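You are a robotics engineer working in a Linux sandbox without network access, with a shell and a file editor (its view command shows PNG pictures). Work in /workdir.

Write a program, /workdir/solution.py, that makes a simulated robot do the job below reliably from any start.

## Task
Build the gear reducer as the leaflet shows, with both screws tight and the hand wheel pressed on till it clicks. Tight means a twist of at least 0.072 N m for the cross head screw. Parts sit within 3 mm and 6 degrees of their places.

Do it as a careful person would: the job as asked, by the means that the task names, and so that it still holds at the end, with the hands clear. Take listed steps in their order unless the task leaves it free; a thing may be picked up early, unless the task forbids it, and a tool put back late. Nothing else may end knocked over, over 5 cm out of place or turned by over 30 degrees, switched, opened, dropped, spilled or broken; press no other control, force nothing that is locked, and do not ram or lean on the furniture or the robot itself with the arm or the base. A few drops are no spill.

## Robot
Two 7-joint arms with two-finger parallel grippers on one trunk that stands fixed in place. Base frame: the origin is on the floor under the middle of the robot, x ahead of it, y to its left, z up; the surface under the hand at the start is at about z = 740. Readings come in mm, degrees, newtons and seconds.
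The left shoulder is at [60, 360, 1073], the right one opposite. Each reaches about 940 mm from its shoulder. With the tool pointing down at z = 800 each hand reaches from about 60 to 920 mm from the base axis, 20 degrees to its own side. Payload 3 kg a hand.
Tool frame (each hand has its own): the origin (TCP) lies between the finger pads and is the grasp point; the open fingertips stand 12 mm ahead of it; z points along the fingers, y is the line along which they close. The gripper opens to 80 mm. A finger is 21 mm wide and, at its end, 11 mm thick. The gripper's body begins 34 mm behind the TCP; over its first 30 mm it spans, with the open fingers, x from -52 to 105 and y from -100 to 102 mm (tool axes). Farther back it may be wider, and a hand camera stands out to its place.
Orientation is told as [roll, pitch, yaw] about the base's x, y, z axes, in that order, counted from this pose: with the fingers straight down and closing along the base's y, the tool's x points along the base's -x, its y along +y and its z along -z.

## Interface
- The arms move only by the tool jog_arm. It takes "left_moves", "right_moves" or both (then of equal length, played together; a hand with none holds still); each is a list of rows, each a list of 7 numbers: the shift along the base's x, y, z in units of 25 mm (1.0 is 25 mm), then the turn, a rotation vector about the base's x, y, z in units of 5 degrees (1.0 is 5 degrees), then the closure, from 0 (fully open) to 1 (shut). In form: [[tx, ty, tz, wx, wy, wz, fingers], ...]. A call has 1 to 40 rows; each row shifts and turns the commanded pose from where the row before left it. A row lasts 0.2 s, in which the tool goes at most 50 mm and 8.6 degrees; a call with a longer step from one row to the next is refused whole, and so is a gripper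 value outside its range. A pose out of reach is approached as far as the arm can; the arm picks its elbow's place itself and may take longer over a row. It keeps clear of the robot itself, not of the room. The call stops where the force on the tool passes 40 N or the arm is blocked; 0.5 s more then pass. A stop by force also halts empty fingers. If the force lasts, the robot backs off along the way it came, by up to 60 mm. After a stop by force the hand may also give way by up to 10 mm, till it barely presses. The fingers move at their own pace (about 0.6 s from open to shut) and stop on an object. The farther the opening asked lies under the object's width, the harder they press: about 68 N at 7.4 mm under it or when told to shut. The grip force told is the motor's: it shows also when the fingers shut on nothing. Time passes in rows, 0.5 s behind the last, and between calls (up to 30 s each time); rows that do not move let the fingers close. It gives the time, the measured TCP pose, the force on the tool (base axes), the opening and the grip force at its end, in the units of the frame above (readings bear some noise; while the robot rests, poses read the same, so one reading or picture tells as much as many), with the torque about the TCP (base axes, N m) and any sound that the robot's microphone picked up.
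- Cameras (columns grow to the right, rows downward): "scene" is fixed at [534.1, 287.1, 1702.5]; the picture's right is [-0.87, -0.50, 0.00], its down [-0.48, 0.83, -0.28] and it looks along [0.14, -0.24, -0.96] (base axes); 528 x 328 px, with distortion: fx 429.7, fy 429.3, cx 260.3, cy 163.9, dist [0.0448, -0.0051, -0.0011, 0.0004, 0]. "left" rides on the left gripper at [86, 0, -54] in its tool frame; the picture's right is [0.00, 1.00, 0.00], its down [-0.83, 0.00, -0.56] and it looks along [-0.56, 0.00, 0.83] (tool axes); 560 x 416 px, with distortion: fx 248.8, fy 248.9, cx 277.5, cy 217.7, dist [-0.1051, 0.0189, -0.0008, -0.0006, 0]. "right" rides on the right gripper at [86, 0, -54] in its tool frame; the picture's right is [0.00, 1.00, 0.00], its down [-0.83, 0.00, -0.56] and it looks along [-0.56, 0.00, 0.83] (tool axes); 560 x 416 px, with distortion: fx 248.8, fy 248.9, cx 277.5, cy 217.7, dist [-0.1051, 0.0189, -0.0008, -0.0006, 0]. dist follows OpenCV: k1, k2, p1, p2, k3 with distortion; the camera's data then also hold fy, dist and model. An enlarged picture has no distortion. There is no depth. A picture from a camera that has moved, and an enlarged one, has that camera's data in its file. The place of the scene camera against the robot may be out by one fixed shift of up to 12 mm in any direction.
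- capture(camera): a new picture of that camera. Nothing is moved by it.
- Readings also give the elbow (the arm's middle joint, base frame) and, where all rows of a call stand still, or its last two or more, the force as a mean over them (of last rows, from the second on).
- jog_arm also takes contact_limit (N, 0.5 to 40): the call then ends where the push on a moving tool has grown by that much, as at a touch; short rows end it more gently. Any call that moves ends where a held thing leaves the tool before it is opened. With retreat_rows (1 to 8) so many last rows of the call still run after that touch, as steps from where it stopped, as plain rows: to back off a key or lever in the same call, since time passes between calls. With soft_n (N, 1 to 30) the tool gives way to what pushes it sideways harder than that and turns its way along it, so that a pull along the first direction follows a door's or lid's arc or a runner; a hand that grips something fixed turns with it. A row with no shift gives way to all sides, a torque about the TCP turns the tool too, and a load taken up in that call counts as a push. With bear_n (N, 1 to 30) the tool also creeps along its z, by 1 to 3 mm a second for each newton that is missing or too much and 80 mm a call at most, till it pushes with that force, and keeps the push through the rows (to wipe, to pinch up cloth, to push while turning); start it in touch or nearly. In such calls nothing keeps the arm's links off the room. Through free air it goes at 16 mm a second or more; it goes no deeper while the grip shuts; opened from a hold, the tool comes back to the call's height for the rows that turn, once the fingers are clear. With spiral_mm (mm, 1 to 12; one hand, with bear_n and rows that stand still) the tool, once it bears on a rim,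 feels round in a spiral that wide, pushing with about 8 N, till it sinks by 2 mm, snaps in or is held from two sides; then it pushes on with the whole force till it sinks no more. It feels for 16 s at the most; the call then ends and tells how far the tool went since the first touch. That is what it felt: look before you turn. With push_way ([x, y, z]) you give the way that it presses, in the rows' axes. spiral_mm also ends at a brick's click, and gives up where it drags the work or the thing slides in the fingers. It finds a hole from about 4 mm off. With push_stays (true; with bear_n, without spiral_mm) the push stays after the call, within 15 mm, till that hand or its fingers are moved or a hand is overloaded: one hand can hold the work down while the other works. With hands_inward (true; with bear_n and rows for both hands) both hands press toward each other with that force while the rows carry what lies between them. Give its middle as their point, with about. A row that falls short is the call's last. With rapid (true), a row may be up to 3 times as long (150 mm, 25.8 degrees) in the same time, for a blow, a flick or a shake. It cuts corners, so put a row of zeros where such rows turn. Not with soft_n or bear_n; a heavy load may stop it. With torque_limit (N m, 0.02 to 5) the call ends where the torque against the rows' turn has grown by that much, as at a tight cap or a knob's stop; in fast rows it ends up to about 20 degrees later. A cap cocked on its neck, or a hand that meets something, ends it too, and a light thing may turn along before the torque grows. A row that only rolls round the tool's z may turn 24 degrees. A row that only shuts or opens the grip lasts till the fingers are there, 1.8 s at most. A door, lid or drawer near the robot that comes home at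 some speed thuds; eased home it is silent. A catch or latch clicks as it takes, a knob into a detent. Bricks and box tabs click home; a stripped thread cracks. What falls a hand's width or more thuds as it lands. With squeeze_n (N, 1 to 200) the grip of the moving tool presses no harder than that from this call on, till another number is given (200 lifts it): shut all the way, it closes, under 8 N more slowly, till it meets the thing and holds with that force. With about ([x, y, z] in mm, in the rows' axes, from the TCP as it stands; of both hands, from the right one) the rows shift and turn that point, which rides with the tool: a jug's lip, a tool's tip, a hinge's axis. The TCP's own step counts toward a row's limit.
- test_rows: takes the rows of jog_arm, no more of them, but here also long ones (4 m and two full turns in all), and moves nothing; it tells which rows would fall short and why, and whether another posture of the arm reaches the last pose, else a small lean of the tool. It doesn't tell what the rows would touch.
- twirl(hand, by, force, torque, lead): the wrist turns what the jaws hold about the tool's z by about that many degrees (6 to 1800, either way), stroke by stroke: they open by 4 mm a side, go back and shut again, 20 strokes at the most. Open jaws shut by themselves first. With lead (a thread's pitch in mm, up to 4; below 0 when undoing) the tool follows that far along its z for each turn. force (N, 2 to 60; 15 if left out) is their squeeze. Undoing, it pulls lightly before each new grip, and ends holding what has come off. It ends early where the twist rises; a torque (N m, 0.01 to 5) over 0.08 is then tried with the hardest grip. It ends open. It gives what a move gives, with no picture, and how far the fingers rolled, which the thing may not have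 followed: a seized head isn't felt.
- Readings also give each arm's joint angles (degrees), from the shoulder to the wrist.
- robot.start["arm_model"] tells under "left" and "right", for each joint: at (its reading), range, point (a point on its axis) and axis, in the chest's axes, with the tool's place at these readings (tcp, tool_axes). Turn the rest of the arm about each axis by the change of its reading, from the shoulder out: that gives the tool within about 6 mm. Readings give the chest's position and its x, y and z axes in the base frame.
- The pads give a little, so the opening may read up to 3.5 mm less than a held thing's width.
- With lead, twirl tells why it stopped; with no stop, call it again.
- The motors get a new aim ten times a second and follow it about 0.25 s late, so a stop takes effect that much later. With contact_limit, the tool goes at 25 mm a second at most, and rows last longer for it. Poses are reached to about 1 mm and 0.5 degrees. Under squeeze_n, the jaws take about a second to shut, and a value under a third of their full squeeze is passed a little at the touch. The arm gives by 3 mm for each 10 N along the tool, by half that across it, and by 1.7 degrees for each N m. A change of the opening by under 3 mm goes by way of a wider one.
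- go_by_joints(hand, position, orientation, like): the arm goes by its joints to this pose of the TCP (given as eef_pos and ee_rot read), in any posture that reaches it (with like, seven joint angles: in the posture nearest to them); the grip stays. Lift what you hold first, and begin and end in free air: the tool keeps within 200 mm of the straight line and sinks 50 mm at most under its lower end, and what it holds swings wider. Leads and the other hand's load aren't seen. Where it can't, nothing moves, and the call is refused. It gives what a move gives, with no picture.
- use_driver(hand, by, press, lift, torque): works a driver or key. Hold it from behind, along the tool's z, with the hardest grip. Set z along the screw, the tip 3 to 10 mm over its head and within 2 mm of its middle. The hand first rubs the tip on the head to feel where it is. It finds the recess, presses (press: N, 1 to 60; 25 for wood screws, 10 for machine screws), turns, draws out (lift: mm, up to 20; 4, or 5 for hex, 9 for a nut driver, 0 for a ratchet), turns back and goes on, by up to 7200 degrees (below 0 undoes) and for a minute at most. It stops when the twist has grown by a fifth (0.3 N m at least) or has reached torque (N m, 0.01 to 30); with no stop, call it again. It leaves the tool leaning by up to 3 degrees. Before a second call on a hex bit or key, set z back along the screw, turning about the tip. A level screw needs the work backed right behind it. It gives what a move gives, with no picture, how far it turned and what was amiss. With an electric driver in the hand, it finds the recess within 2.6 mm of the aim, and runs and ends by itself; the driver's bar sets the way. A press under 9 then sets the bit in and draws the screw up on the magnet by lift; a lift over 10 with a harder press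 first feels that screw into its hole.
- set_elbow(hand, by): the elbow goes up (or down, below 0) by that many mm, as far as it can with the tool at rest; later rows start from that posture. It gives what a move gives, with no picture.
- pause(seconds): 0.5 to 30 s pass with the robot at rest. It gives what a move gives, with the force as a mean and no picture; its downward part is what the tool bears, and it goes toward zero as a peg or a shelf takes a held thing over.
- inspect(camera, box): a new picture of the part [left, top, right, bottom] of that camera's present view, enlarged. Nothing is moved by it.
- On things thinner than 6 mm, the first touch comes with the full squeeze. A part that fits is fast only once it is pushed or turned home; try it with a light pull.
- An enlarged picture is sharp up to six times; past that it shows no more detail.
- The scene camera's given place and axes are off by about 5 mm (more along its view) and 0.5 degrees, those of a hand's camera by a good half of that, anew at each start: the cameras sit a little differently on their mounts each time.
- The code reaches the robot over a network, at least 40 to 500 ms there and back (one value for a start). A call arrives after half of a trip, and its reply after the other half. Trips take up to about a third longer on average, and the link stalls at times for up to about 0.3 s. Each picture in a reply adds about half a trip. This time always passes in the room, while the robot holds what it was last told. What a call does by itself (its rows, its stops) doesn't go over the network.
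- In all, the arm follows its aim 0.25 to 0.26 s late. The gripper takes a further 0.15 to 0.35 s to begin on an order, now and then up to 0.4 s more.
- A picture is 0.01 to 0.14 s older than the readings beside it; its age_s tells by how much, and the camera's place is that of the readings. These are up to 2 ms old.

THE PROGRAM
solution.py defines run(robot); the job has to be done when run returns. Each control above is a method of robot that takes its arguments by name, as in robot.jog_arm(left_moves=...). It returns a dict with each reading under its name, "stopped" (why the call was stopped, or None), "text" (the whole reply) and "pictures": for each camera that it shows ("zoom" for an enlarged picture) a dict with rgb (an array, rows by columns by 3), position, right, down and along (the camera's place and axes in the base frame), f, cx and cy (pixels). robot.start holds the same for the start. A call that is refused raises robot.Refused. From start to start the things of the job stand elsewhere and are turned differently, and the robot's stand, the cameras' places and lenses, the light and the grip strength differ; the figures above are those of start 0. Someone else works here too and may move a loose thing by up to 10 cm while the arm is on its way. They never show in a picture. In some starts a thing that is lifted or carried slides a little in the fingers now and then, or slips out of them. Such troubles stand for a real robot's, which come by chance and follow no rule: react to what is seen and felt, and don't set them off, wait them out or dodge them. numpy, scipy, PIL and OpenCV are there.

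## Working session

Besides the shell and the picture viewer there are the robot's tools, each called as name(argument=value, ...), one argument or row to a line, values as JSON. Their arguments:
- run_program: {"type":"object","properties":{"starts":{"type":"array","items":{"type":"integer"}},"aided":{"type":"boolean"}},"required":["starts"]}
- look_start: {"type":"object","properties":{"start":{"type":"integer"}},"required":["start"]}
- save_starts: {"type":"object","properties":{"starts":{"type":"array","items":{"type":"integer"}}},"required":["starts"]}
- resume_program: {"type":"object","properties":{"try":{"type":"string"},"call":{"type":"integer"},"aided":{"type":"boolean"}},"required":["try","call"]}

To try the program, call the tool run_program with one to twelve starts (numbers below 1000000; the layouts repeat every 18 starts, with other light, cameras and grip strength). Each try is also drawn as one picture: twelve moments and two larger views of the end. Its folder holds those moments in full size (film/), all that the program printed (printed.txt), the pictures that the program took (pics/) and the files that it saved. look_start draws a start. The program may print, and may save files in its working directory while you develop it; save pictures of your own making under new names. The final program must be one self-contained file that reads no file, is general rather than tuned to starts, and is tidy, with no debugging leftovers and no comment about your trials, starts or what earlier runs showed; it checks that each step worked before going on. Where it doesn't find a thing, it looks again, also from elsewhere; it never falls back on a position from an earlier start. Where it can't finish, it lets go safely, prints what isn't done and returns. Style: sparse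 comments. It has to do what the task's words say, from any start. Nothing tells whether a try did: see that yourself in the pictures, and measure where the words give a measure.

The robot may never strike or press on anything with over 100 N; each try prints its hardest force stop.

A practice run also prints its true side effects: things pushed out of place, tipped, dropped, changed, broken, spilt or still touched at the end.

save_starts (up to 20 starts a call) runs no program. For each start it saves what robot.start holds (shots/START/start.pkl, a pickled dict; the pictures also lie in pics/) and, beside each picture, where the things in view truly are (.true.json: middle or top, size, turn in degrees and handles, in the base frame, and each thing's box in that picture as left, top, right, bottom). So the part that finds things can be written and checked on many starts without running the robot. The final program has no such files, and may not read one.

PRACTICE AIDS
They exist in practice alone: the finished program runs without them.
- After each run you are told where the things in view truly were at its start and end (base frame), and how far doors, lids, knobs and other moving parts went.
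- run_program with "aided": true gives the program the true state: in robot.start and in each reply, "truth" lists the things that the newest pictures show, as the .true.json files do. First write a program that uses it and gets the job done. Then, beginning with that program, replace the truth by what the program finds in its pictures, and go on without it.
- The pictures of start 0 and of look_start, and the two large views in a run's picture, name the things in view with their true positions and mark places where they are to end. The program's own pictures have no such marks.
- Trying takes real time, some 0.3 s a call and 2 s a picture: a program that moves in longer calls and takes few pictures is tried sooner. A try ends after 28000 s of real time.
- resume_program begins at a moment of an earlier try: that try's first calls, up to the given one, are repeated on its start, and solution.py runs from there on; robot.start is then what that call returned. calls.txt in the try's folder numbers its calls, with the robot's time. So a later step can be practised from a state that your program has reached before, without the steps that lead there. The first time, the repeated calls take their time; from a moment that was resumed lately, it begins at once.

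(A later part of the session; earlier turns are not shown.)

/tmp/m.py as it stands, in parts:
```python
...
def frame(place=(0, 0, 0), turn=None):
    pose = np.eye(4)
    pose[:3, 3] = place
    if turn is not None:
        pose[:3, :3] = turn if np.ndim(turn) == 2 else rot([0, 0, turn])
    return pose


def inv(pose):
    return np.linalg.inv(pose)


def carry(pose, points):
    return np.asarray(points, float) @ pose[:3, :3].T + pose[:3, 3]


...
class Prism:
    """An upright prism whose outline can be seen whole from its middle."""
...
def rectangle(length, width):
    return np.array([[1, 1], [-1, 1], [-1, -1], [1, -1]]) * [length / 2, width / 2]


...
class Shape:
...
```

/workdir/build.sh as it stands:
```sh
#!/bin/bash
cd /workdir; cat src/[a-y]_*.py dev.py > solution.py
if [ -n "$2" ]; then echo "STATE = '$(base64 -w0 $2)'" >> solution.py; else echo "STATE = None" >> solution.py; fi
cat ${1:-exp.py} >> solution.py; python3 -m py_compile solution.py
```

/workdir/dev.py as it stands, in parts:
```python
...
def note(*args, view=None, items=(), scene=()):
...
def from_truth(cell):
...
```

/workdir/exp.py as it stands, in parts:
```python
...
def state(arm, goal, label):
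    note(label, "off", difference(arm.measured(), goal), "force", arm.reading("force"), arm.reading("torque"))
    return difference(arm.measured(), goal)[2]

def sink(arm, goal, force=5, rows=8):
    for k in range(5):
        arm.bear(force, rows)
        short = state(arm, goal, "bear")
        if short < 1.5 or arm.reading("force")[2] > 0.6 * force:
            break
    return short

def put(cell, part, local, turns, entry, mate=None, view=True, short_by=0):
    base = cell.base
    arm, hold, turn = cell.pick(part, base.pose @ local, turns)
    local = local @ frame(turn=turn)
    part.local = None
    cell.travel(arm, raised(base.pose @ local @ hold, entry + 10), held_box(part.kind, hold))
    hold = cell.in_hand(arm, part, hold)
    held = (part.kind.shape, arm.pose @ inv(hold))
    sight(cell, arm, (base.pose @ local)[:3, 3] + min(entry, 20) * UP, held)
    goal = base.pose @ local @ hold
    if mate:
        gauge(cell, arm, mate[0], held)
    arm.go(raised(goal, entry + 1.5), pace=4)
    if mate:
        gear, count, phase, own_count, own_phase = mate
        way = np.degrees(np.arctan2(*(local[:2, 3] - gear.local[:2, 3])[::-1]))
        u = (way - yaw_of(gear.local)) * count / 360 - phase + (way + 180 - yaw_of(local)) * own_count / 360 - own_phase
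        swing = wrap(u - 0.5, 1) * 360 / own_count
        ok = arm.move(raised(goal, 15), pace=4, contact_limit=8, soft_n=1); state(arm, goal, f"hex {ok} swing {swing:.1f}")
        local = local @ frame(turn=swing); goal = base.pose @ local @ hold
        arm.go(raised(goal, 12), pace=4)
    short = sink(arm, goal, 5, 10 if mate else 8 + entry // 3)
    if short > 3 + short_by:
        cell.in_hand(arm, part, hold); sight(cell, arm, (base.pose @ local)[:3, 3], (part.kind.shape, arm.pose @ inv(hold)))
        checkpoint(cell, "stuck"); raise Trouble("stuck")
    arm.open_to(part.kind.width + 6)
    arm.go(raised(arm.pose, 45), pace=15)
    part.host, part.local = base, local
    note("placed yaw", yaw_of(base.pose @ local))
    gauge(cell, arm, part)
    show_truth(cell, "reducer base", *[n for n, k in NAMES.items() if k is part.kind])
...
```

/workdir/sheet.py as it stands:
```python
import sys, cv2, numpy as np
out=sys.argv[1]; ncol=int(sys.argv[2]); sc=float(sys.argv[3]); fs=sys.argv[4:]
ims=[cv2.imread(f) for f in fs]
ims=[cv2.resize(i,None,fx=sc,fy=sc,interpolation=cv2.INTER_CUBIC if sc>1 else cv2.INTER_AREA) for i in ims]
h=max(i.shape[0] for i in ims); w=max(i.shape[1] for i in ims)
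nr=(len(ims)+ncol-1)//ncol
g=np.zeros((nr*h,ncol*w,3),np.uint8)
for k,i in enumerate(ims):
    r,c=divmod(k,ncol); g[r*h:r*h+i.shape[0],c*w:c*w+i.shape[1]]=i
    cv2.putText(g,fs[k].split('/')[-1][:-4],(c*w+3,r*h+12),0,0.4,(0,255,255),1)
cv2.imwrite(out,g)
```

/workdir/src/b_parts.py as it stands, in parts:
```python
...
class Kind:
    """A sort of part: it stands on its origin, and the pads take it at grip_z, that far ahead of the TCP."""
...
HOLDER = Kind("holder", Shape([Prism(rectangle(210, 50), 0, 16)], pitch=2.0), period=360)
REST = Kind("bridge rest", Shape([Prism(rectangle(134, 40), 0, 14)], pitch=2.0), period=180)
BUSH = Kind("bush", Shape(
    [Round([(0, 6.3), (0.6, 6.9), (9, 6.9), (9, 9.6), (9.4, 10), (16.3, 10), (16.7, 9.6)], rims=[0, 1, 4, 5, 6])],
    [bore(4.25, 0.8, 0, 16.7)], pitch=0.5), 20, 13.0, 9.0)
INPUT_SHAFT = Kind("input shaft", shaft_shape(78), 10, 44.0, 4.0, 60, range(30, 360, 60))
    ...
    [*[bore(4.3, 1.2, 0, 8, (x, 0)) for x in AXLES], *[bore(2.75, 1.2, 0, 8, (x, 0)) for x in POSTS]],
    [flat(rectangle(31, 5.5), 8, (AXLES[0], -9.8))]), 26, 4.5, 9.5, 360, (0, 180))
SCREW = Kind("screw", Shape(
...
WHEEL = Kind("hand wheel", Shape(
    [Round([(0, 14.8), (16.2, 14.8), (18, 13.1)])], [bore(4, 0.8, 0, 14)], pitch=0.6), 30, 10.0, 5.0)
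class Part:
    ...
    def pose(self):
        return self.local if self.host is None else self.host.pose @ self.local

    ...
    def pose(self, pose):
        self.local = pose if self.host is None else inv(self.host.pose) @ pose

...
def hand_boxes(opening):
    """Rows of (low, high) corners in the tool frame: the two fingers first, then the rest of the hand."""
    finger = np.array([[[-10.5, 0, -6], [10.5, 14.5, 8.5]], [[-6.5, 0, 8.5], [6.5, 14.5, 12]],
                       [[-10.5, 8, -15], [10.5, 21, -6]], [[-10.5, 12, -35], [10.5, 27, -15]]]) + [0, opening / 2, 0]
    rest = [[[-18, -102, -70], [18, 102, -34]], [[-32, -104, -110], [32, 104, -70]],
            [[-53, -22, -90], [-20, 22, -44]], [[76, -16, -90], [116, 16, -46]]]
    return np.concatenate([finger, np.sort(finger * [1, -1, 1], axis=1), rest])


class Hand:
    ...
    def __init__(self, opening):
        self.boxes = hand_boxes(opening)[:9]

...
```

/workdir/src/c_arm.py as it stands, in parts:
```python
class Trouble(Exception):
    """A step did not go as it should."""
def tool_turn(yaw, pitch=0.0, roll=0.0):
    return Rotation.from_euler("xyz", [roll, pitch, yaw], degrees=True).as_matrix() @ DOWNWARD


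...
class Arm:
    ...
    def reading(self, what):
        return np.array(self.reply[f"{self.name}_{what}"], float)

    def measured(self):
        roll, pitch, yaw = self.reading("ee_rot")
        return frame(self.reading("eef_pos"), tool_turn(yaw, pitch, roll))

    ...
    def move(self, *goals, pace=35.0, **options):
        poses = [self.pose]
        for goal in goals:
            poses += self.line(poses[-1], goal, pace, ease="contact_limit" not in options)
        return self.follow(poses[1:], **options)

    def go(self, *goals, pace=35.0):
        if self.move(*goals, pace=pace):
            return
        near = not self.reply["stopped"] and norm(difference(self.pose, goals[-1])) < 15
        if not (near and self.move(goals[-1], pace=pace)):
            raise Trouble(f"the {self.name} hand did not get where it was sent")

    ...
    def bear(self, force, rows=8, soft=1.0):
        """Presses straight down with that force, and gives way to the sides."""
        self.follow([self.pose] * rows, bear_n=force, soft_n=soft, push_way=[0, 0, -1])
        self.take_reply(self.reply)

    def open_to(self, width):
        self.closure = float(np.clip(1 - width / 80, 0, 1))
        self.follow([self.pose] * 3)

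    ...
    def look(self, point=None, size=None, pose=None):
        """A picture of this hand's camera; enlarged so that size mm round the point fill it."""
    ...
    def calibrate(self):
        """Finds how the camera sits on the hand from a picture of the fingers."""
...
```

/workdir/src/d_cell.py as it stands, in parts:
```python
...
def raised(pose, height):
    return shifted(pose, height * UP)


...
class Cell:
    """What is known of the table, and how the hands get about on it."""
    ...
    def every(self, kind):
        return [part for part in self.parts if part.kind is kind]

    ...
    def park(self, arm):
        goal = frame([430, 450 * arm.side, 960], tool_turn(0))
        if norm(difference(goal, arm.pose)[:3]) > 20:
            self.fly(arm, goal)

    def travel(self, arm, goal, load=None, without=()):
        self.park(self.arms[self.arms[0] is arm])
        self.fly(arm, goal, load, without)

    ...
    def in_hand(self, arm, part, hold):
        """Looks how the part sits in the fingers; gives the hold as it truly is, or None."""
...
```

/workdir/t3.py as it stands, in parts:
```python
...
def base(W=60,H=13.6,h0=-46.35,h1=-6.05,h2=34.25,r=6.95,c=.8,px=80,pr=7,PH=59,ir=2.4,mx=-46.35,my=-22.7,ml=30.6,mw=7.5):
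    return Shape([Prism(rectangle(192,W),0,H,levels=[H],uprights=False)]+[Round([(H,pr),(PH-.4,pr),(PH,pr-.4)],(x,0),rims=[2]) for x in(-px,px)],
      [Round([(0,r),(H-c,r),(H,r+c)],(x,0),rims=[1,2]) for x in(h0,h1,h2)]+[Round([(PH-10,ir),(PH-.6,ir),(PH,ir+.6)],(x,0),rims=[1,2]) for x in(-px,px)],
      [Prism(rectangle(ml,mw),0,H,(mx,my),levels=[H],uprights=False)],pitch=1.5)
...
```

run_program(
  starts=[4,9],
  aided=true,
)

```text
start 4: the program crashed; ended at 30 s after 16 calls; force stops 0; side effects: gb base is still touched; picture: runs/016_start4/film.png
truly, at the start (base frame, mm): reducer base middle [706.0, 31.0, 769.0], turned -87.0 degrees; flanged bush middle [702.0, 178.0, 748.0], turned -97.0 degrees; input shaft middle [798.0, 402.0, 783.0], turned -80.0 degrees; flanged bush middle [701.0, 269.0, 748.0], turned -64.0 degrees; short shaft middle [806.0, 359.0, 774.0], turned -80.0 degrees; flanged bush middle [732.0, 332.0, 748.0], turned -88.0 degrees; short shaft middle [813.0, 317.0, 774.0], turned -80.0 degrees; pinion gear middle [564.0, 116.0, 757.0], turned -88.0 degrees; double gear middle [579.0, 207.0, 757.0], turned -97.0 degrees; gear spacer middle [759.0, -101.0, 747.0], turned -118.0 degrees; output gear middle [587.0, -153.0, 751.0], turned -90.0 degrees; bearing bridge middle [808.0, 67.0, 758.0], turned -95.0 degrees; cross head screw middle [821.0, 275.0, 757.0], turned -80.0 degrees; cross head screw middle [828.0, 232.0, 757.0], turned -80.0 degrees; hand wheel middle [832.0, -105.0, 749.0], turned -95.0 degrees; cross screwdriver middle [698.0, -334.0, 755.0], turned -27.0 degrees
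truly, at the end (base frame, mm): reducer base middle [706.0, 31.0, 769.0], turned -87.0 degrees; flanged bush middle [702.0, 178.0, 748.0], turned -97.0 degrees; input shaft middle [798.0, 402.0, 783.0], turned -80.0 degrees; flanged bush middle [701.0, 269.0, 748.0], turned -64.0 degrees; short shaft middle [806.0, 359.0, 774.0], turned -80.0 degrees; flanged bush middle [732.0, 332.0, 748.0], turned -88.0 degrees; short shaft middle [813.0, 317.0, 774.0], turned -80.0 degrees; pinion gear middle [564.0, 116.0, 757.0], turned -88.0 degrees; double gear middle [579.0, 207.0, 757.0], turned -97.0 degrees; gear spacer middle [759.0, -101.0, 747.0], turned -118.0 degrees; output gear middle [587.0, -153.0, 751.0], turned -90.0 degrees; bearing bridge middle [808.0, 67.0, 758.0], turned -95.0 degrees; hand wheel middle [832.0, -105.0, 749.0], turned -95.0 degrees; bridge rest middle [808.0, 67.0, 747.0], turned -95.0 degrees; shaft holder middle [813.0, 318.0, 748.0], turned -80.0 degrees; cross screwdriver middle [698.0, -334.0, 755.0], turned -27.0 degrees
[2s #2]  calib True [-0.36 -0.43  0.07 -0.2  -0.06  0.3 ]
[4s #4]  calib True [-1.75  1.16 -1.12 -0.11 -0.09 -0.01]
[10s #7] n000 locate base 0.64 0.84 [ 0.52  1.61  0.4  -0.1  -0.03  0.06]
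[13s #9] n001 rest
[13s #10] n002 rest
[13s #11] n003 rest
[22s #13] n004 locate bush 0.64 0.94 [ 0.97 -0.37  0.19  0.34  0.2  -0.04]
[22s #13]  pick bush left 10 (np.float64(-47.035242130958), array([ 6.19,  5.65, -0.  ])) 103.55
   <jog_arm #16> stopped in row 4 (left hand): the force on the tool changed by as much as was asked; the commanded pose now lies on the row's line, as far along as the tool got
Traceback (most recent call last):
  File "solution.py", line 964, in run
    put(cell, cell.every(BUSH)[0], frame([AXLES[0], 0, PLATE - 9]), free, 9)
    ~~~^^^^^^^^^^^^^^^^^^^^^^^^^^^^^^^^^^^^^^^^^^^^^^^^^^^^^^^^^^^^^^^^^^^^^
  File "solution.py", line 920, in put
    arm, hold, turn = cell.pick(part, base.pose @ local, turns)
                      ~~~~~~~~~^^^^^^^^^^^^^^^^^^^^^^^^^^^^^^^^
  File "solution.py", line 797, in pick
    raise Trouble(f"the hand met something on its way to the {kind.name}")
<run_path>.Trouble: the hand met something on its way to the bush

start 9: the program crashed; ended at 86 s after 41 calls; force stops 0; side effects: none; picture: runs/016_start9/film.png
truly, at the start (base frame, mm): reducer base middle [638.0, 48.0, 769.0], turned -127.0 degrees; flanged bush middle [730.0, 192.0, 748.0], turned -106.0 degrees; input shaft middle [791.0, 336.0, 783.0], turned -87.0 degrees; flanged bush middle [860.0, 227.0, 748.0], turned -115.0 degrees; short shaft middle [793.0, 293.0, 774.0], turned -87.0 degrees; flanged bush middle [674.0, 356.0, 748.0], turned -88.0 degrees; short shaft middle [795.0, 250.0, 774.0], turned -87.0 degrees; pinion gear middle [605.0, 190.0, 757.0], turned -107.0 degrees; double gear middle [640.0, 285.0, 757.0], turned -97.0 degrees; gear spacer middle [684.0, -145.0, 747.0], turned -81.0 degrees;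 output gear middle [578.0, -91.0, 751.0], turned -91.0 degrees; bearing bridge middle [791.0, 23.0, 758.0], turned -67.0 degrees; cross head screw middle [796.0, 207.0, 757.0], turned -87.0 degrees; cross head screw middle [798.0, 164.0, 757.0], turned -87.0 degrees; hand wheel middle [772.0, -119.0, 749.0], turned -61.0 degrees; shaft holder middle [795.0, 251.0, 748.0], turned -87.0 degrees
truly, at the end (base frame, mm): reducer base middle [638.0, 48.0, 769.0], turned -127.0 degrees; flanged bush middle [666.0, 86.0, 754.0], turned -166.0 degrees; input shaft middle [666.0, 85.0, 789.0], turned -126.0 degrees; flanged bush middle [860.0, 227.0, 748.0], turned -115.0 degrees; short shaft middle [793.0, 293.0, 774.0], turned -87.0 degrees; flanged bush middle [674.0, 356.0, 748.0], turned -88.0 degrees; short shaft middle [795.0, 250.0, 774.0], turned -88.0 degrees; pinion gear middle [605.0, 190.0, 757.0], turned -107.0 degrees; double gear middle [640.0, 285.0, 757.0], turned -97.0 degrees; gear spacer middle [684.0, -145.0, 747.0], turned -81.0 degrees; output gear middle [578.0, -91.0, 751.0], turned -91.0 degrees; bearing bridge middle [791.0, 23.0, 758.0], turned -67.0 degrees; cross head screw middle [797.0, 207.0, 757.0], turned -88.0 degrees; cross head screw middle [798.0, 164.0, 757.0], turned -88.0 degrees; hand wheel middle [772.0, -119.0, 749.0], turned -61.0 degrees; bridge rest middle [791.0, 23.0, 747.0], turned -67.0 degrees
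66818893280977), array([ 0.82,  8.22, -0.  ])) 76.41
[35s #17]  gripped 18.60 36.0 [-0.3  0.4  0.2]
[42s #20] n005 in hand bush 0.48 0.96 [1.34 0.03 0.76 0.14 0.02 0.18] [0.1  0.01 0.07 0.4  0.11 2.77]
[42s #21] n006 base 0.59 0.77 [ 0.17  0.48 -0.41  0.07  0.42 -0.27] [0.04 0.03 0.05 0.05 0.08 0.04]
[48s #23]  bear off [-0.34  0.52  1.79 -0.14  0.12 -0.07] force [-0.5  0.1  5.1] [ 0.01  0.05 -0.02]
[52s #25]  placed yaw -167.40
[52s #26] n007 gauge bush 0.64 0.90 [ 0.34 -0.1   3.29  0.07  0.13 -0.04] yaw -167.43 [0.05 0.1  0.13 0.18 0.18 4.  ]
      truth reducer base [638.0, 48.0, 769.0] foot/top [740.0, 799.0] yaw -127.0 tilt 0
      truth flanged bush [666.0, 85.0, 754.0] foot/top [745.0, 762.0] yaw -168.0 tilt 0
[58s #28] n008 locate input shaft 0.55 0.73 [ 0.36 -0.8  -0.22  0.17  0.3   2.19]
[58s #28]  pick input shaft left 0 (np.float64(-54.81314718435781), array([ 0.16,  0.3 , -0.  ])) 69.64
[68s #32]  gripped 9.10 39.0 [0.4 0.5 0.9]
[74s #35] n009 in hand input shaft 0.50 0.76 [-0.33  0.03  0.3   0.12  0.59  1.43] [0.25 0.02 0.13 0.05 0.26 0.7 ]
[74s #36] n010 base 0.62 0.72 [ 0.34 -0.74  1.54  0.    0.24  0.3 ] [0.03 0.05 0.07 0.05 0.05 0.03]
[82s #38]  bear off [-0.5   0.54 -0.85 -0.14 -0.37  0.06] force [-0.6 -1.3  5.4] [0.02 0.01 0.  ]
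[85s #40]  placed yaw -127.09
[85s #41] n011 gauge input shaft 0.61 0.82 [ 0.55  0.55 -0.26  1.17 -0.1   1.8 ] yaw -125.30 [0.03 0.19 0.2  0.17 0.07 0.64]
      truth reducer base [638.0, 48.0, 769.0] foot/top [740.0, 799.0] yaw -127.0 tilt 0
      truth input shaft [666.0, 85.0, 789.0] foot/top [750.0, 828.0] yaw -126.0 tilt 1
=====
Traceback (most recent call last):
  File "solution.py", line 967, in run
    put(cell, bridge, frame([0, 0, POST_TOP]), [0], 29)
    ~~~^^^^^^^^^^^^^^^^^^^^^^^^^^^^^^^^^^^^^^^^^^^^^^^^
  File "solution.py", line 920, in put
    arm, hold, turn = cell.pick(part, base.pose @ local, turns)
                      ~~~~~~~~~^^^^^^^^^^^^^^^^^^^^^^^^^^^^^^^^
  File "solution.py", line 786, in pick
    arm, hold, turn = self.plan(part, seat, turns)
                      ~~~~~~~~~^^^^^^^^^^^^^^^^^^^
  File "solution.py", line 756, in plan
    raise Trouble(f"there is no way to take the {kind.name} to its place")
<run_path>.Trouble: there is no way to take the bridge to its place
```

```bash
cd /workdir; sed -n '/=====/,$p' runs/016_start4/printed.txt | grep -v -e "reducer base" | cut -c1-250 | head -80
```

```text
(no output)
```

```bash
cd /workdir; python3 sheet.py pics/s.png 3 0.9 runs/016_start4/n00[123].jpg runs/016_start9/n00[123].jpg; ls runs/016_start4/film
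```

```text
00_0s.png
01_0s.png
02_8s.png
03_8s.png
04_13s.png
05_13s.png
06_22s.png
07_22s.png
08_28s.png
09_28s.png
10_30s.png
11_30s.png
```

View /workdir/pics/s.png

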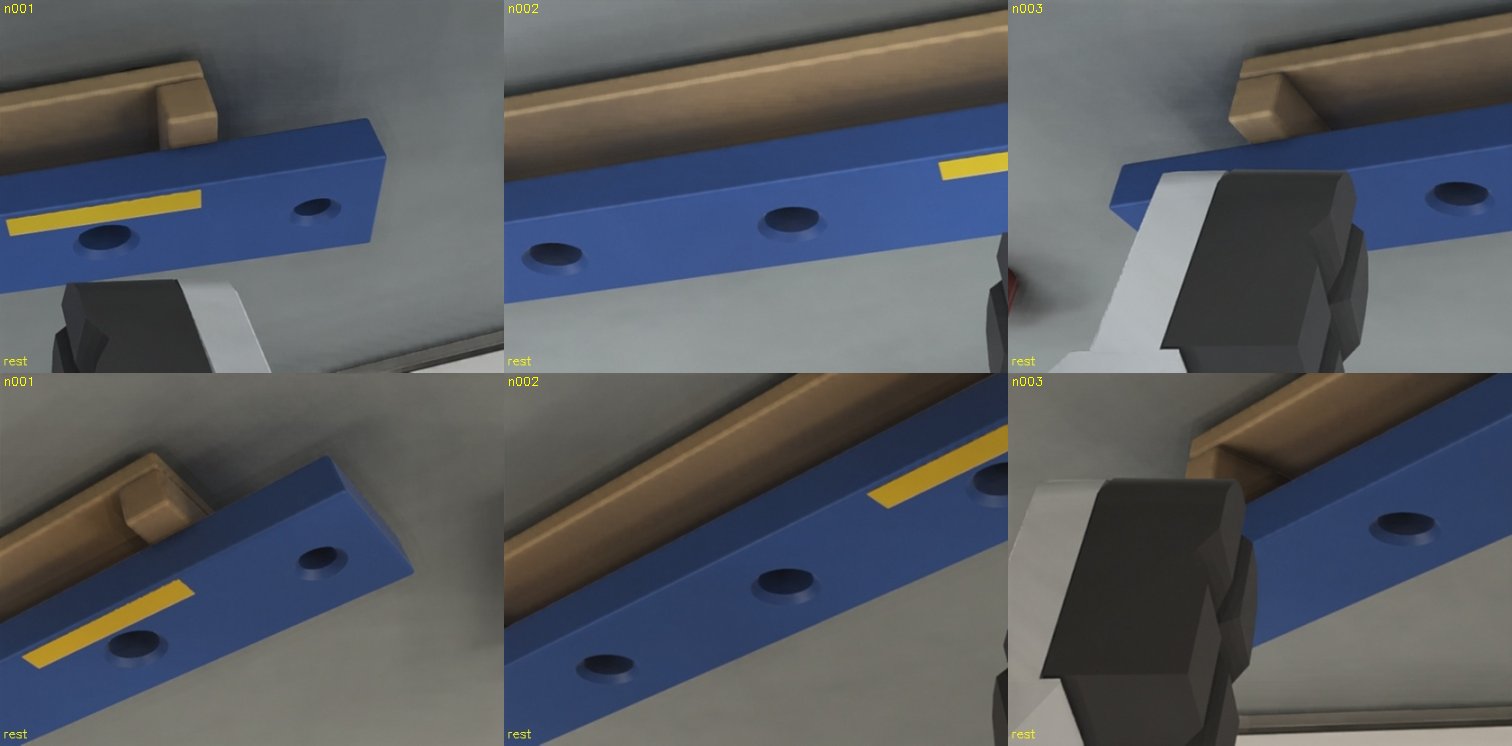

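View /workdir/runs/016_start4/film.png

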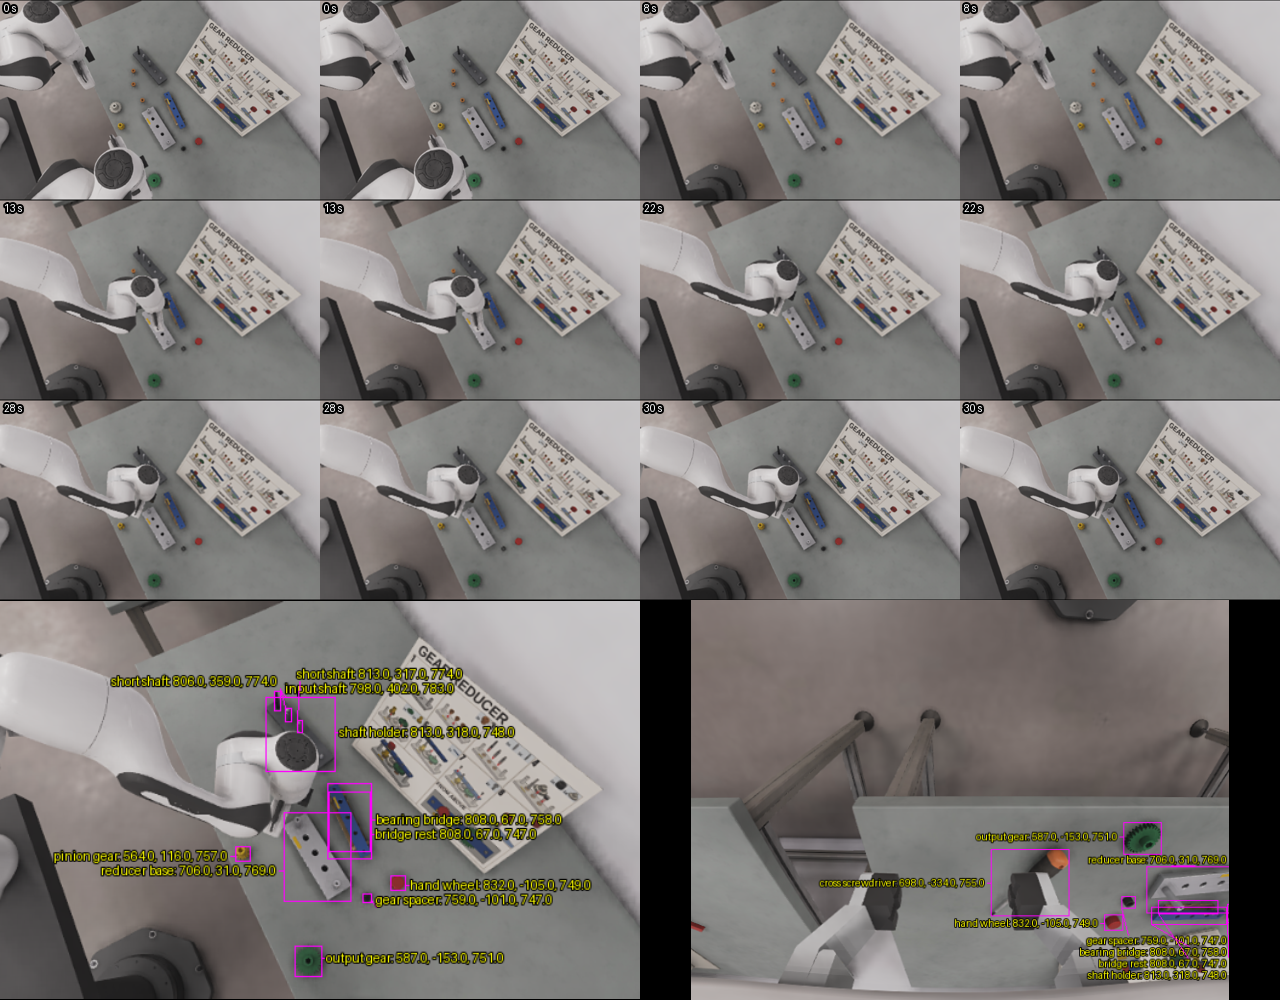

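```bash
cd /workdir; cp exp.py exp_tail.py; cat exp_head.py > exp.py; cat >> exp.py <<'E'

def run(robot):
    cell = Cell(robot); from_truth(cell)
    arm = cell.arms[0]; arm.open_to(48); arm.calibrate(); arm.open_to(10)
    top = np.r_[cell.every(INPUT_SHAFT)[0].pose[:2, 3], 822]
    cell.park(cell.arms[1])
    probes = [(0, x, y) for x, y in [(-45, 0), (-45, -25), (-45, -45), (-45, -70), (-45, -95), (-30, -45), (-30, -90), (-60, -20), (0, -60), (0, -95), (0, -112), (-75, -20)]]
    probes += [(-170, x, y) for x, y in [(30, 45), (30, 0), (45, 45), (45, 90), (60, 0), (60, 30), (86, 0), (86, 30), (86, 55), (110, 0), (125, 0)]]
    for yaw, x, y in probes:
        t = tool_turn(yaw); tool = frame(top - t @ [x, y, 0], t)
        arm.go(raised(arm.pose, max(0, 840 - arm.pose[2, 3])), raised(tool, 18), raised(tool, -22))
        ok = arm.move(raised(tool, -62), pace=2, contact_limit=2.5)
        print((x, y), "free" if ok else "touch", carry(inv(arm.measured()), top))
    arm.go(raised(arm.pose, 100))
    arm.go(frame([560, 90, 950], tool_turn(-90)))
    r = cell.arms[1]; r.go(frame([560, -130, 900], tool_turn(-90, -50)))
    note("hand", view=r.look())
E
./build.sh
```

```text
(no output)
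```

run_program(
  starts=[0],
  aided=true,
)

```text
start 0: the program crashed; ended at 186 s after 53 calls; force stops 0; side effects: none; picture: runs/017_start0/film.png
truly, at the start (base frame, mm): reducer base middle [664.0, 53.0, 769.0], turned -68.0 degrees; flanged bush middle [776.0, 175.0, 748.0], turned -91.0 degrees; input shaft middle [786.0, 423.0, 783.0], turned -89.0 degrees; flanged bush middle [699.0, 258.0, 748.0], turned -72.0 degrees; short shaft middle [787.0, 380.0, 774.0], turned -89.0 degrees; flanged bush middle [722.0, 354.0, 748.0], turned -96.0 degrees; short shaft middle [788.0, 337.0, 774.0], turned -89.0 degrees; pinion gear middle [630.0, 214.0, 757.0], turned -68.0 degrees; double gear middle [627.0, 293.0, 757.0], turned -77.0 degrees; gear spacer middle [631.0, -163.0, 747.0], turned -53.0 degrees; output gear middle [597.0, -226.0, 751.0], turned -82.0 degrees; bearing bridge middle [799.0, -17.0, 758.0], turned -67.0 degrees; hand wheel middle [732.0, -154.0, 749.0], turned -80.0 degrees; bridge rest middle [799.0, -17.0, 747.0], turned -67.0 degrees; cross screwdriver middle [786.0, -331.0, 755.0], turned -20.0 degrees
truly, at the end (base frame, mm): reducer base middle [664.0, 53.0, 769.0], turned -68.0 degrees; flanged bush middle [776.0, 175.0, 748.0], turned -91.0 degrees; input shaft middle [786.0, 424.0, 783.0], turned -92.0 degrees; flanged bush middle [699.0, 258.0, 748.0], turned -72.0 degrees; short shaft middle [787.0, 380.0, 774.0], turned -89.0 degrees; flanged bush middle [637.0, 383.0, 748.0], turned -72.0 degrees; short shaft middle [788.0, 337.0, 774.0], turned -89.0 degrees; pinion gear middle [630.0, 214.0, 757.0], turned -68.0 degrees; double gear middle [627.0, 293.0, 757.0], turned -77.0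 degrees; gear spacer middle [631.0, -163.0, 747.0], turned -53.0 degrees; output gear middle [597.0, -226.0, 751.0], turned -82.0 degrees; bearing bridge middle [799.0, -17.0, 758.0], turned -67.0 degrees; cross head screw middle [789.0, 294.0, 757.0], turned -89.0 degrees; cross head screw middle [790.0, 251.0, 757.0], turned -89.0 degrees; hand wheel middle [732.0, -154.0, 749.0], turned -80.0 degrees; cross screwdriver middle [786.0, -331.0, 755.0], turned -20.0 degrees
(-45, 0) touch [-44.56  -0.2  -44.54]
(-45, -25) free [-45.74 -23.78 -62.46]
(-45, -45) touch [-44.34 -43.98 -51.66]
(-45, -70) free [-45.2  -70.62 -60.63]
(-45, -95) free [-45.   -95.32 -61.67]
(-30, -45) touch [-30.   -43.72 -33.15]
(-30, -90) touch [-30.44 -91.34 -34.05]
(-60, -20) free [-59.55 -20.58 -63.29]
(0, -60) touch [  0.98 -60.18 -23.3 ]
(0, -95) touch [ -0.28 -94.12 -35.09]
(0, -112) free [  -0.2 -112.5  -60. ]
(-75, -20) free [-76.43 -19.47 -60.8 ]
(30, 45) touch [ 29.41  44.61 -33.88]
(30, 0) touch [ 30.42   0.93 -34.66]
(45, 45) free [ 45.96  44.17 -60.36]
(45, 90) free [ 44.6   90.34 -61.98]
(60, 0) free [ 59.23   1.13 -61.9 ]
(60, 30) free [ 60.16  28.73 -62.21]
(86, 0) touch [ 86.05  -1.08 -54.2 ]
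(86, 30) free [ 85.13  30.64 -62.  ]
(86, 55) free [ 84.96  55.6  -60.8 ]
(110, 0) free [110.53   1.65 -62.18]
(125, 0) free [126.52   0.64 -60.7 ]
Traceback (most recent call last):
  File "solution.py", line 965, in run
    r = cell.arms[1]; r.go(frame([560, -130, 900], tool_turn(-90, -50)))
                      ~~~~^^^^^^^^^^^^^^^^^^^^^^^^^^^^^^^^^^^^^^^^^^^^^^
  File "solution.py", line 602, in go
    raise Trouble(f"the {self.name} hand did not get where it was sent")
<run_path>.Trouble: the right hand did not get where it was sent
```

```bash
cd /workdir; python3 - <<'E'
s=open('src/b_parts.py').read()
s=s.replace('''    rest = [[[-18, -102, -70], [18, 102, -34]], [[-32, -104, -110], [32, 104, -70]],
            [[-53, -22, -90], [-20, 22, -44]], [[76, -16, -90], [116, 16, -46]]]
    return np.concatenate([finger, np.sort(finger * [1, -1, 1], axis=1), rest])''','''    rest = [[[-33, -104, -130], [33, 104, -33.5]], [[-54, -22, -130], [-20, 22, -43]],
            [[68, -26, -130], [107, 26, -52]], [[33, -26, -130], [107, 26, -62]]]
    return np.concatenate([finger, np.sort(finger * [1, -1, 1], axis=1), rest])''')
s=s.replace('''        self.boxes = hand_boxes(opening)[:9]''','''        self.boxes = np.concatenate([hand_boxes(opening)[:8], [[[-18, -102, -70], [18, 102, -34]]]])''')
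s=s.replace('''REST = Kind("bridge rest", Shape([Prism(rectangle(134, 40), 0, 14)], pitch=2.0), period=180)''','''REST = Kind("bridge rest", Shape(
    [Prism(rectangle(134, 40), 0, 3), *[Prism(rectangle(10, 38), 3, 14, (x, 0)) for x in (-62, 62)]], pitch=2.0),
    period=180)''')
s=s.replace("26, 4.5, 9.5, 360, (0, 180))","26, 4.0, 4.0, 360, (0, 180))")
open('src/b_parts.py','w').write(s)
E
cp exp_tail.py exp.py; sed -i '/cell.travel(arm, frame(bridge.middle/,+2d' exp.py; ./build.sh
```

```text
(no output)
```

run_program(
  starts=[9],
  aided=true,
)

```text
start 9: the program crashed; ended at 47 s after 21 calls; force stops 0; side effects: gb base is still touched; gb bush0 is still touched; picture: runs/018_start9/film.png
truly, at the start (base frame, mm): reducer base middle [638.0, 48.0, 769.0], turned -127.0 degrees; flanged bush middle [730.0, 192.0, 748.0], turned -106.0 degrees; input shaft middle [791.0, 336.0, 783.0], turned -87.0 degrees; flanged bush middle [860.0, 227.0, 748.0], turned -115.0 degrees; short shaft middle [793.0, 293.0, 774.0], turned -87.0 degrees; flanged bush middle [674.0, 356.0, 748.0], turned -88.0 degrees; short shaft middle [795.0, 250.0, 774.0], turned -87.0 degrees; pinion gear middle [605.0, 190.0, 757.0], turned -107.0 degrees; double gear middle [640.0, 285.0, 757.0], turned -97.0 degrees; gear spacer middle [684.0, -145.0, 747.0], turned -81.0 degrees; output gear middle [578.0, -91.0, 751.0], turned -91.0 degrees; bearing bridge middle [791.0, 23.0, 758.0], turned -67.0 degrees; cross head screw middle [796.0, 207.0, 757.0], turned -87.0 degrees; cross head screw middle [798.0, 164.0, 757.0], turned -87.0 degrees; hand wheel middle [772.0, -119.0, 749.0], turned -61.0 degrees; shaft holder middle [795.0, 251.0, 748.0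], turned -87.0 degrees
truly, at the end (base frame, mm): reducer base middle [638.0, 48.0, 769.0], turned -127.0 degrees; flanged bush middle [667.0, 85.0, 761.0], turned 173.0 degrees; input shaft middle [791.0, 336.0, 783.0], turned -87.0 degrees; flanged bush middle [860.0, 227.0, 748.0], turned -115.0 degrees; short shaft middle [793.0, 293.0, 774.0], turned -87.0 degrees; flanged bush middle [674.0, 356.0, 748.0], turned -88.0 degrees; short shaft middle [795.0, 250.0, 774.0], turned -87.0 degrees; pinion gear middle [605.0, 190.0, 757.0], turned -107.0 degrees; double gear middle [640.0, 285.0, 757.0], turned -97.0 degrees; gear spacer middle [684.0, -145.0, 747.0], turned -81.0 degrees; output gear middle [578.0, -91.0, 751.0], turned -91.0 degrees; bearing bridge middle [791.0, 23.0, 758.0], turned -67.0 degrees; cross head screw middle [796.0, 207.0, 757.0], turned -87.0 degrees; cross head screw middle [798.0, 164.0, 757.0], turned -87.0 degrees; hand wheel middle [772.0, -119.0, 749.0], turned -61.0 degrees; bridge rest middle [791.0, 23.0, 747.0], turned -67.0 degrees
[2s #2]  calib True [ 3.26 -2.07  1.08 -0.42 -0.26  0.26]
[4s #4]  calib True [ 1.36 -0.63 -0.88 -0.04  0.13  0.13]
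[11s #7] n000 locate base 0.64 0.82 [-0.51 -0.25  0.5  -0.21 -0.12 -0.13]
[18s #9] n001 locate bush 0.63 0.96 [-0.97  0.55  0.69 -0.21  0.31 -0.11]
[18s #9]  pick bush left 300 (np.float64(13.877916514081209), array([-2.13,  8.07,  0.  ])) 81.89
[31s #13]  gripped 18.60 36.8 [-0.5  0.1 -0.2]
[38s #16] n002 in hand bush 0.52 0.94 [-0.38  0.03 -1.16 -0.09  0.13 -0.1 ] [0.1  0.01 0.07 0.4  0.11 2.77]
[38s #17] n003 base 0.58 0.77 [ 1.93  0.66 -0.6   0.04  0.25 -0.06] [0.04 0.03 0.05 0.05 0.07 0.04]
[45s #19]  bear off [-0.69 -0.4   9.66 -0.04 -0.34  0.15] force [-1.5 -0.1  4.9] [ 0.02  0.   -0.06]
[45s #20] n004 in hand bush 0.52 0.94 [ 0.06 -0.02 -0.05  0.01  0.02 -0.02] [0.11 0.01 0.07 0.39 0.11 2.78]
[45s #21] n005 base 0.57 0.81 [-1.19 -0.91  1.3  -0.21  0.02  0.17] [0.05 0.03 0.04 0.04 0.06 0.04]
== checkpoint stuck call 21
Traceback (most recent call last):
  File "solution.py", line 963, in run
    put(cell, cell.every(BUSH)[0], frame([AXLES[0], 0, PLATE - 9]), free, 9)
    ~~~^^^^^^^^^^^^^^^^^^^^^^^^^^^^^^^^^^^^^^^^^^^^^^^^^^^^^^^^^^^^^^^^^^^^^
  File "solution.py", line 944, in put
    checkpoint(cell, "stuck"); raise Trouble("stuck")
                               ^^^^^^^^^^^^^^^^^^^^^^
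<run_path>.Trouble: stuck
```

```bash
cd /workdir; sed -n '/=====/,$p' runs/018_start9/printed.txt | grep -v -e "reducer base" | cut -c1-330 | head -70
```

```text
(no output)
```

```bash
cd /workdir; python3 - <<'E'
s=open('exp.py').read()
a=s.index("def sink("); b=s.index("def put(")
s=s[:a]+'''def sink(arm, goal, force=5, rows=8):
    for push in (force, 2 * force):
        for k in range(5):
            arm.bear(push, rows)
            short = state(arm, goal, f"bear {push}")
            if short < 1.5 or arm.reading("force")[2] > 0.6 * push:
                break
        if short < 3:
            break
    return short

'''+s[b:]
a=s.index("    cell.travel(arm, raised(base.pose @ local @ hold, entry + 10)"); b=s.index("    arm.open_to(part.kind.width + 6)")
body=s[a:b]
body=body[:body.index("    if short > 3 + short_by")]
body="    for attempt in range(4):\n"+"".join("    "+l+"\n" for l in body.splitlines())+'''        if short < 3 + short_by:
            break
        arm.go(raised(arm.pose, 8), pace=4)
    else:
        raise Trouble("stuck")
    if part.kind is WHEEL:
        for push in (15, 20, 25, 30):
            arm.bear(push, 8); state(arm, goal, f"press {push}"); print(arm.reply["text"][-300:], {k: v for k, v in arm.reply.items() if not k.startswith(("left", "right", "text", "truth", "pict", "chest"))})
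        cell.in_hand(arm, part, hold)
'''
s=s[:a]+body+s[b:]
open('exp.py','w').write(s)
open('exp_head.py','w').write(s[:s.index("def run(")])
E
./build.sh
```

```text
(no output)
```

run_program(
  starts=[9],
  aided=true,
)

```text
start 9: the program crashed; ended at 311 s after 143 calls; force stops 0; side effects: none; picture: runs/019_start9/film.png
truly, at the start (base frame, mm): reducer base middle [638.0, 48.0, 769.0], turned -127.0 degrees; flanged bush middle [730.0, 192.0, 748.0], turned -106.0 degrees; input shaft middle [791.0, 336.0, 783.0], turned -87.0 degrees; flanged bush middle [860.0, 227.0, 748.0], turned -115.0 degrees; short shaft middle [793.0, 293.0, 774.0], turned -87.0 degrees; flanged bush middle [674.0, 356.0, 748.0], turned -88.0 degrees; short shaft middle [795.0, 250.0, 774.0], turned -87.0 degrees; pinion gear middle [605.0, 190.0, 757.0], turned -107.0 degrees; double gear middle [640.0, 285.0, 757.0], turned -97.0 degrees; gear spacer middle [684.0, -145.0, 747.0], turned -81.0 degrees; output gear middle [578.0, -91.0, 751.0], turned -91.0 degrees; bearing bridge middle [791.0, 23.0, 758.0], turned -67.0 degrees; cross head screw middle [796.0, 207.0, 757.0], turned -87.0 degrees; cross head screw middle [798.0, 164.0, 757.0], turned -87.0 degrees; hand wheel middle [772.0, -119.0, 749.0], turned -61.0 degrees; shaft holder middle [795.0, 251.0, 748.0], turned -87.0 degrees
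truly, at the end (base frame, mm): reducer base middle [638.0, 49.0, 769.0], turned -126.0 degrees; flanged bush middle [666.0, 86.0, 754.0], turned -176.0 degrees; input shaft middle [666.0, 86.0, 789.0], turned -122.0 degrees; flanged bush middle [860.0, 227.0, 748.0], turned -115.0 degrees; short shaft middle [792.0, 293.0, 774.0], turned -87.0 degrees; flanged bush middle [674.0, 356.0, 748.0], turned -88.0 degrees; short shaft middle [794.0, 250.0, 774.0], turned -87.0 degrees; pinion gear middle [605.0, 190.0, 757.0], turned -107.0 degrees; double gear middle [640.0, 285.0, 757.0], turned -97.0 degrees; gear spacer middle [684.0, -145.0, 747.0], turned -81.0 degrees; output gear middle [578.0, -91.0, 751.0], turned -91.0 degrees; bearing bridge middle [629.0, 79.0, 758.0], turned -125.0 degrees; cross head screw middle [704.0, 154.0, 743.0], turned 100.0 degrees; cross head screw middle [584.0, 11.0, 765.0], turned -135.0 degrees; hand wheel middle [658.0, 108.0, 771.0], turned -56.0 degrees; bridge rest middle [790.0, 23.0, 747.0], turned -67.0 degrees
_force: 34.7
right_joint angles: [32.8, 55.2, 8.0, 68.3, -8.9, 57.1, -10.1]
right_elbow: [311.8, -186.7, 1186.3]
right joints allow a turn about the tool's z of: [140.0, -210.0]
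chest position: [1.0, 0.3, 1073.6]
chest axes: [[1.0, 0.0, 0.0003], [0.0, 1.0, 0.0], [-0.0003, 0.0, 1.0]] {'stopped': None, 'time': 297.7}
[300s #138]  press 20 off [ 3.97  1.32 16.25 -0.82 -1.25  0.  ] force [-1.2 -0.7 20.6] [-0.36 -0.16 -0.02]
right_grasp_force: 35.6
right_joint angles: [33.1, 55.3, 7.7, 68.1, -9.3, 56.8, -9.8]
right_elbow: [309.1, -183.1, 1187.9]
right joints allow a turn about the tool's z of: [140.0, -210.0]
chest position: [0.8, 0.2, 1073.6]
chest axes: [[1.0, 0.0, 0.0005], [0.0, 1.0, 0.0001], [-0.0005, -0.0001, 1.0]] {'stopped': None, 'time': 300.1}
[303s #139]  press 25 off [ 4.17  1.62 15.95 -1.5  -1.48  0.11] force [-0.7 -0.8 23.9] [-0.46 -0.18 -0.05]
ight_grasp_force: 35.3
right_joint angles: [33.5, 55.5, 7.4, 67.7, -9.6, 57.2, -9.5]
right_elbow: [310.4, -180.9, 1185.3]
right joints allow a turn about the tool's z of: [140.0, -210.0]
chest position: [1.0, -0.5, 1072.5]
chest axes: [[1.0, 0.0, 0.0006], [0.0, 1.0, 0.0001], [-0.0006, -0.0001, 1.0]] {'stopped': None, 'time': 302.6}
[305s #140]  press 30 off [ 3.67  0.92 16.65 -2.01 -1.97 -0.08] force [ 0.1 -0.2 29.8] [-0.53 -0.21 -0.02]
ght_grasp_force: 35.3
right_joint angles: [33.9, 55.5, 7.0, 67.8, -10.1, 57.1, -8.9]
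right_elbow: [307.8, -181.2, 1184.8]
right joints allow a turn about the tool's z of: [140.0, -210.0]
chest position: [0.9, -0.5, 1072.5]
chest axes: [[1.0, 0.0, 0.0007], [0.0, 1.0, 0.0001], [-0.0007, -0.0001, 1.0]] {'stopped': None, 'time': 305.0}
[305s #141] n038 in hand hand wheel 0.51 0.88 [ 0.02 -0.   -0.02 -0.05 -0.03 -0.01] [0.08 0.02 0.05 0.1  0.08 3.  ]
Traceback (most recent call last):
  File "solution.py", line 995, in run
    put(cell, wheel, frame([AXLES[0], 0, 87.3 - 14]), free, 14, short_by=20)
    ~~~^^^^^^^^^^^^^^^^^^^^^^^^^^^^^^^^^^^^^^^^^^^^^^^^^^^^^^^^^^^^^^^^^^^^^
  File "solution.py", line 956, in put
    arm.go(raised(arm.pose, 45), pace=15)
    ~~~~~~^^^^^^^^^^^^^^^^^^^^^^^^^^^^^^^
  File "solution.py", line 604, in go
    raise Trouble(f"the {self.name} hand did not get where it was sent")
<run_path>.Trouble: the right hand did not get where it was sent
```

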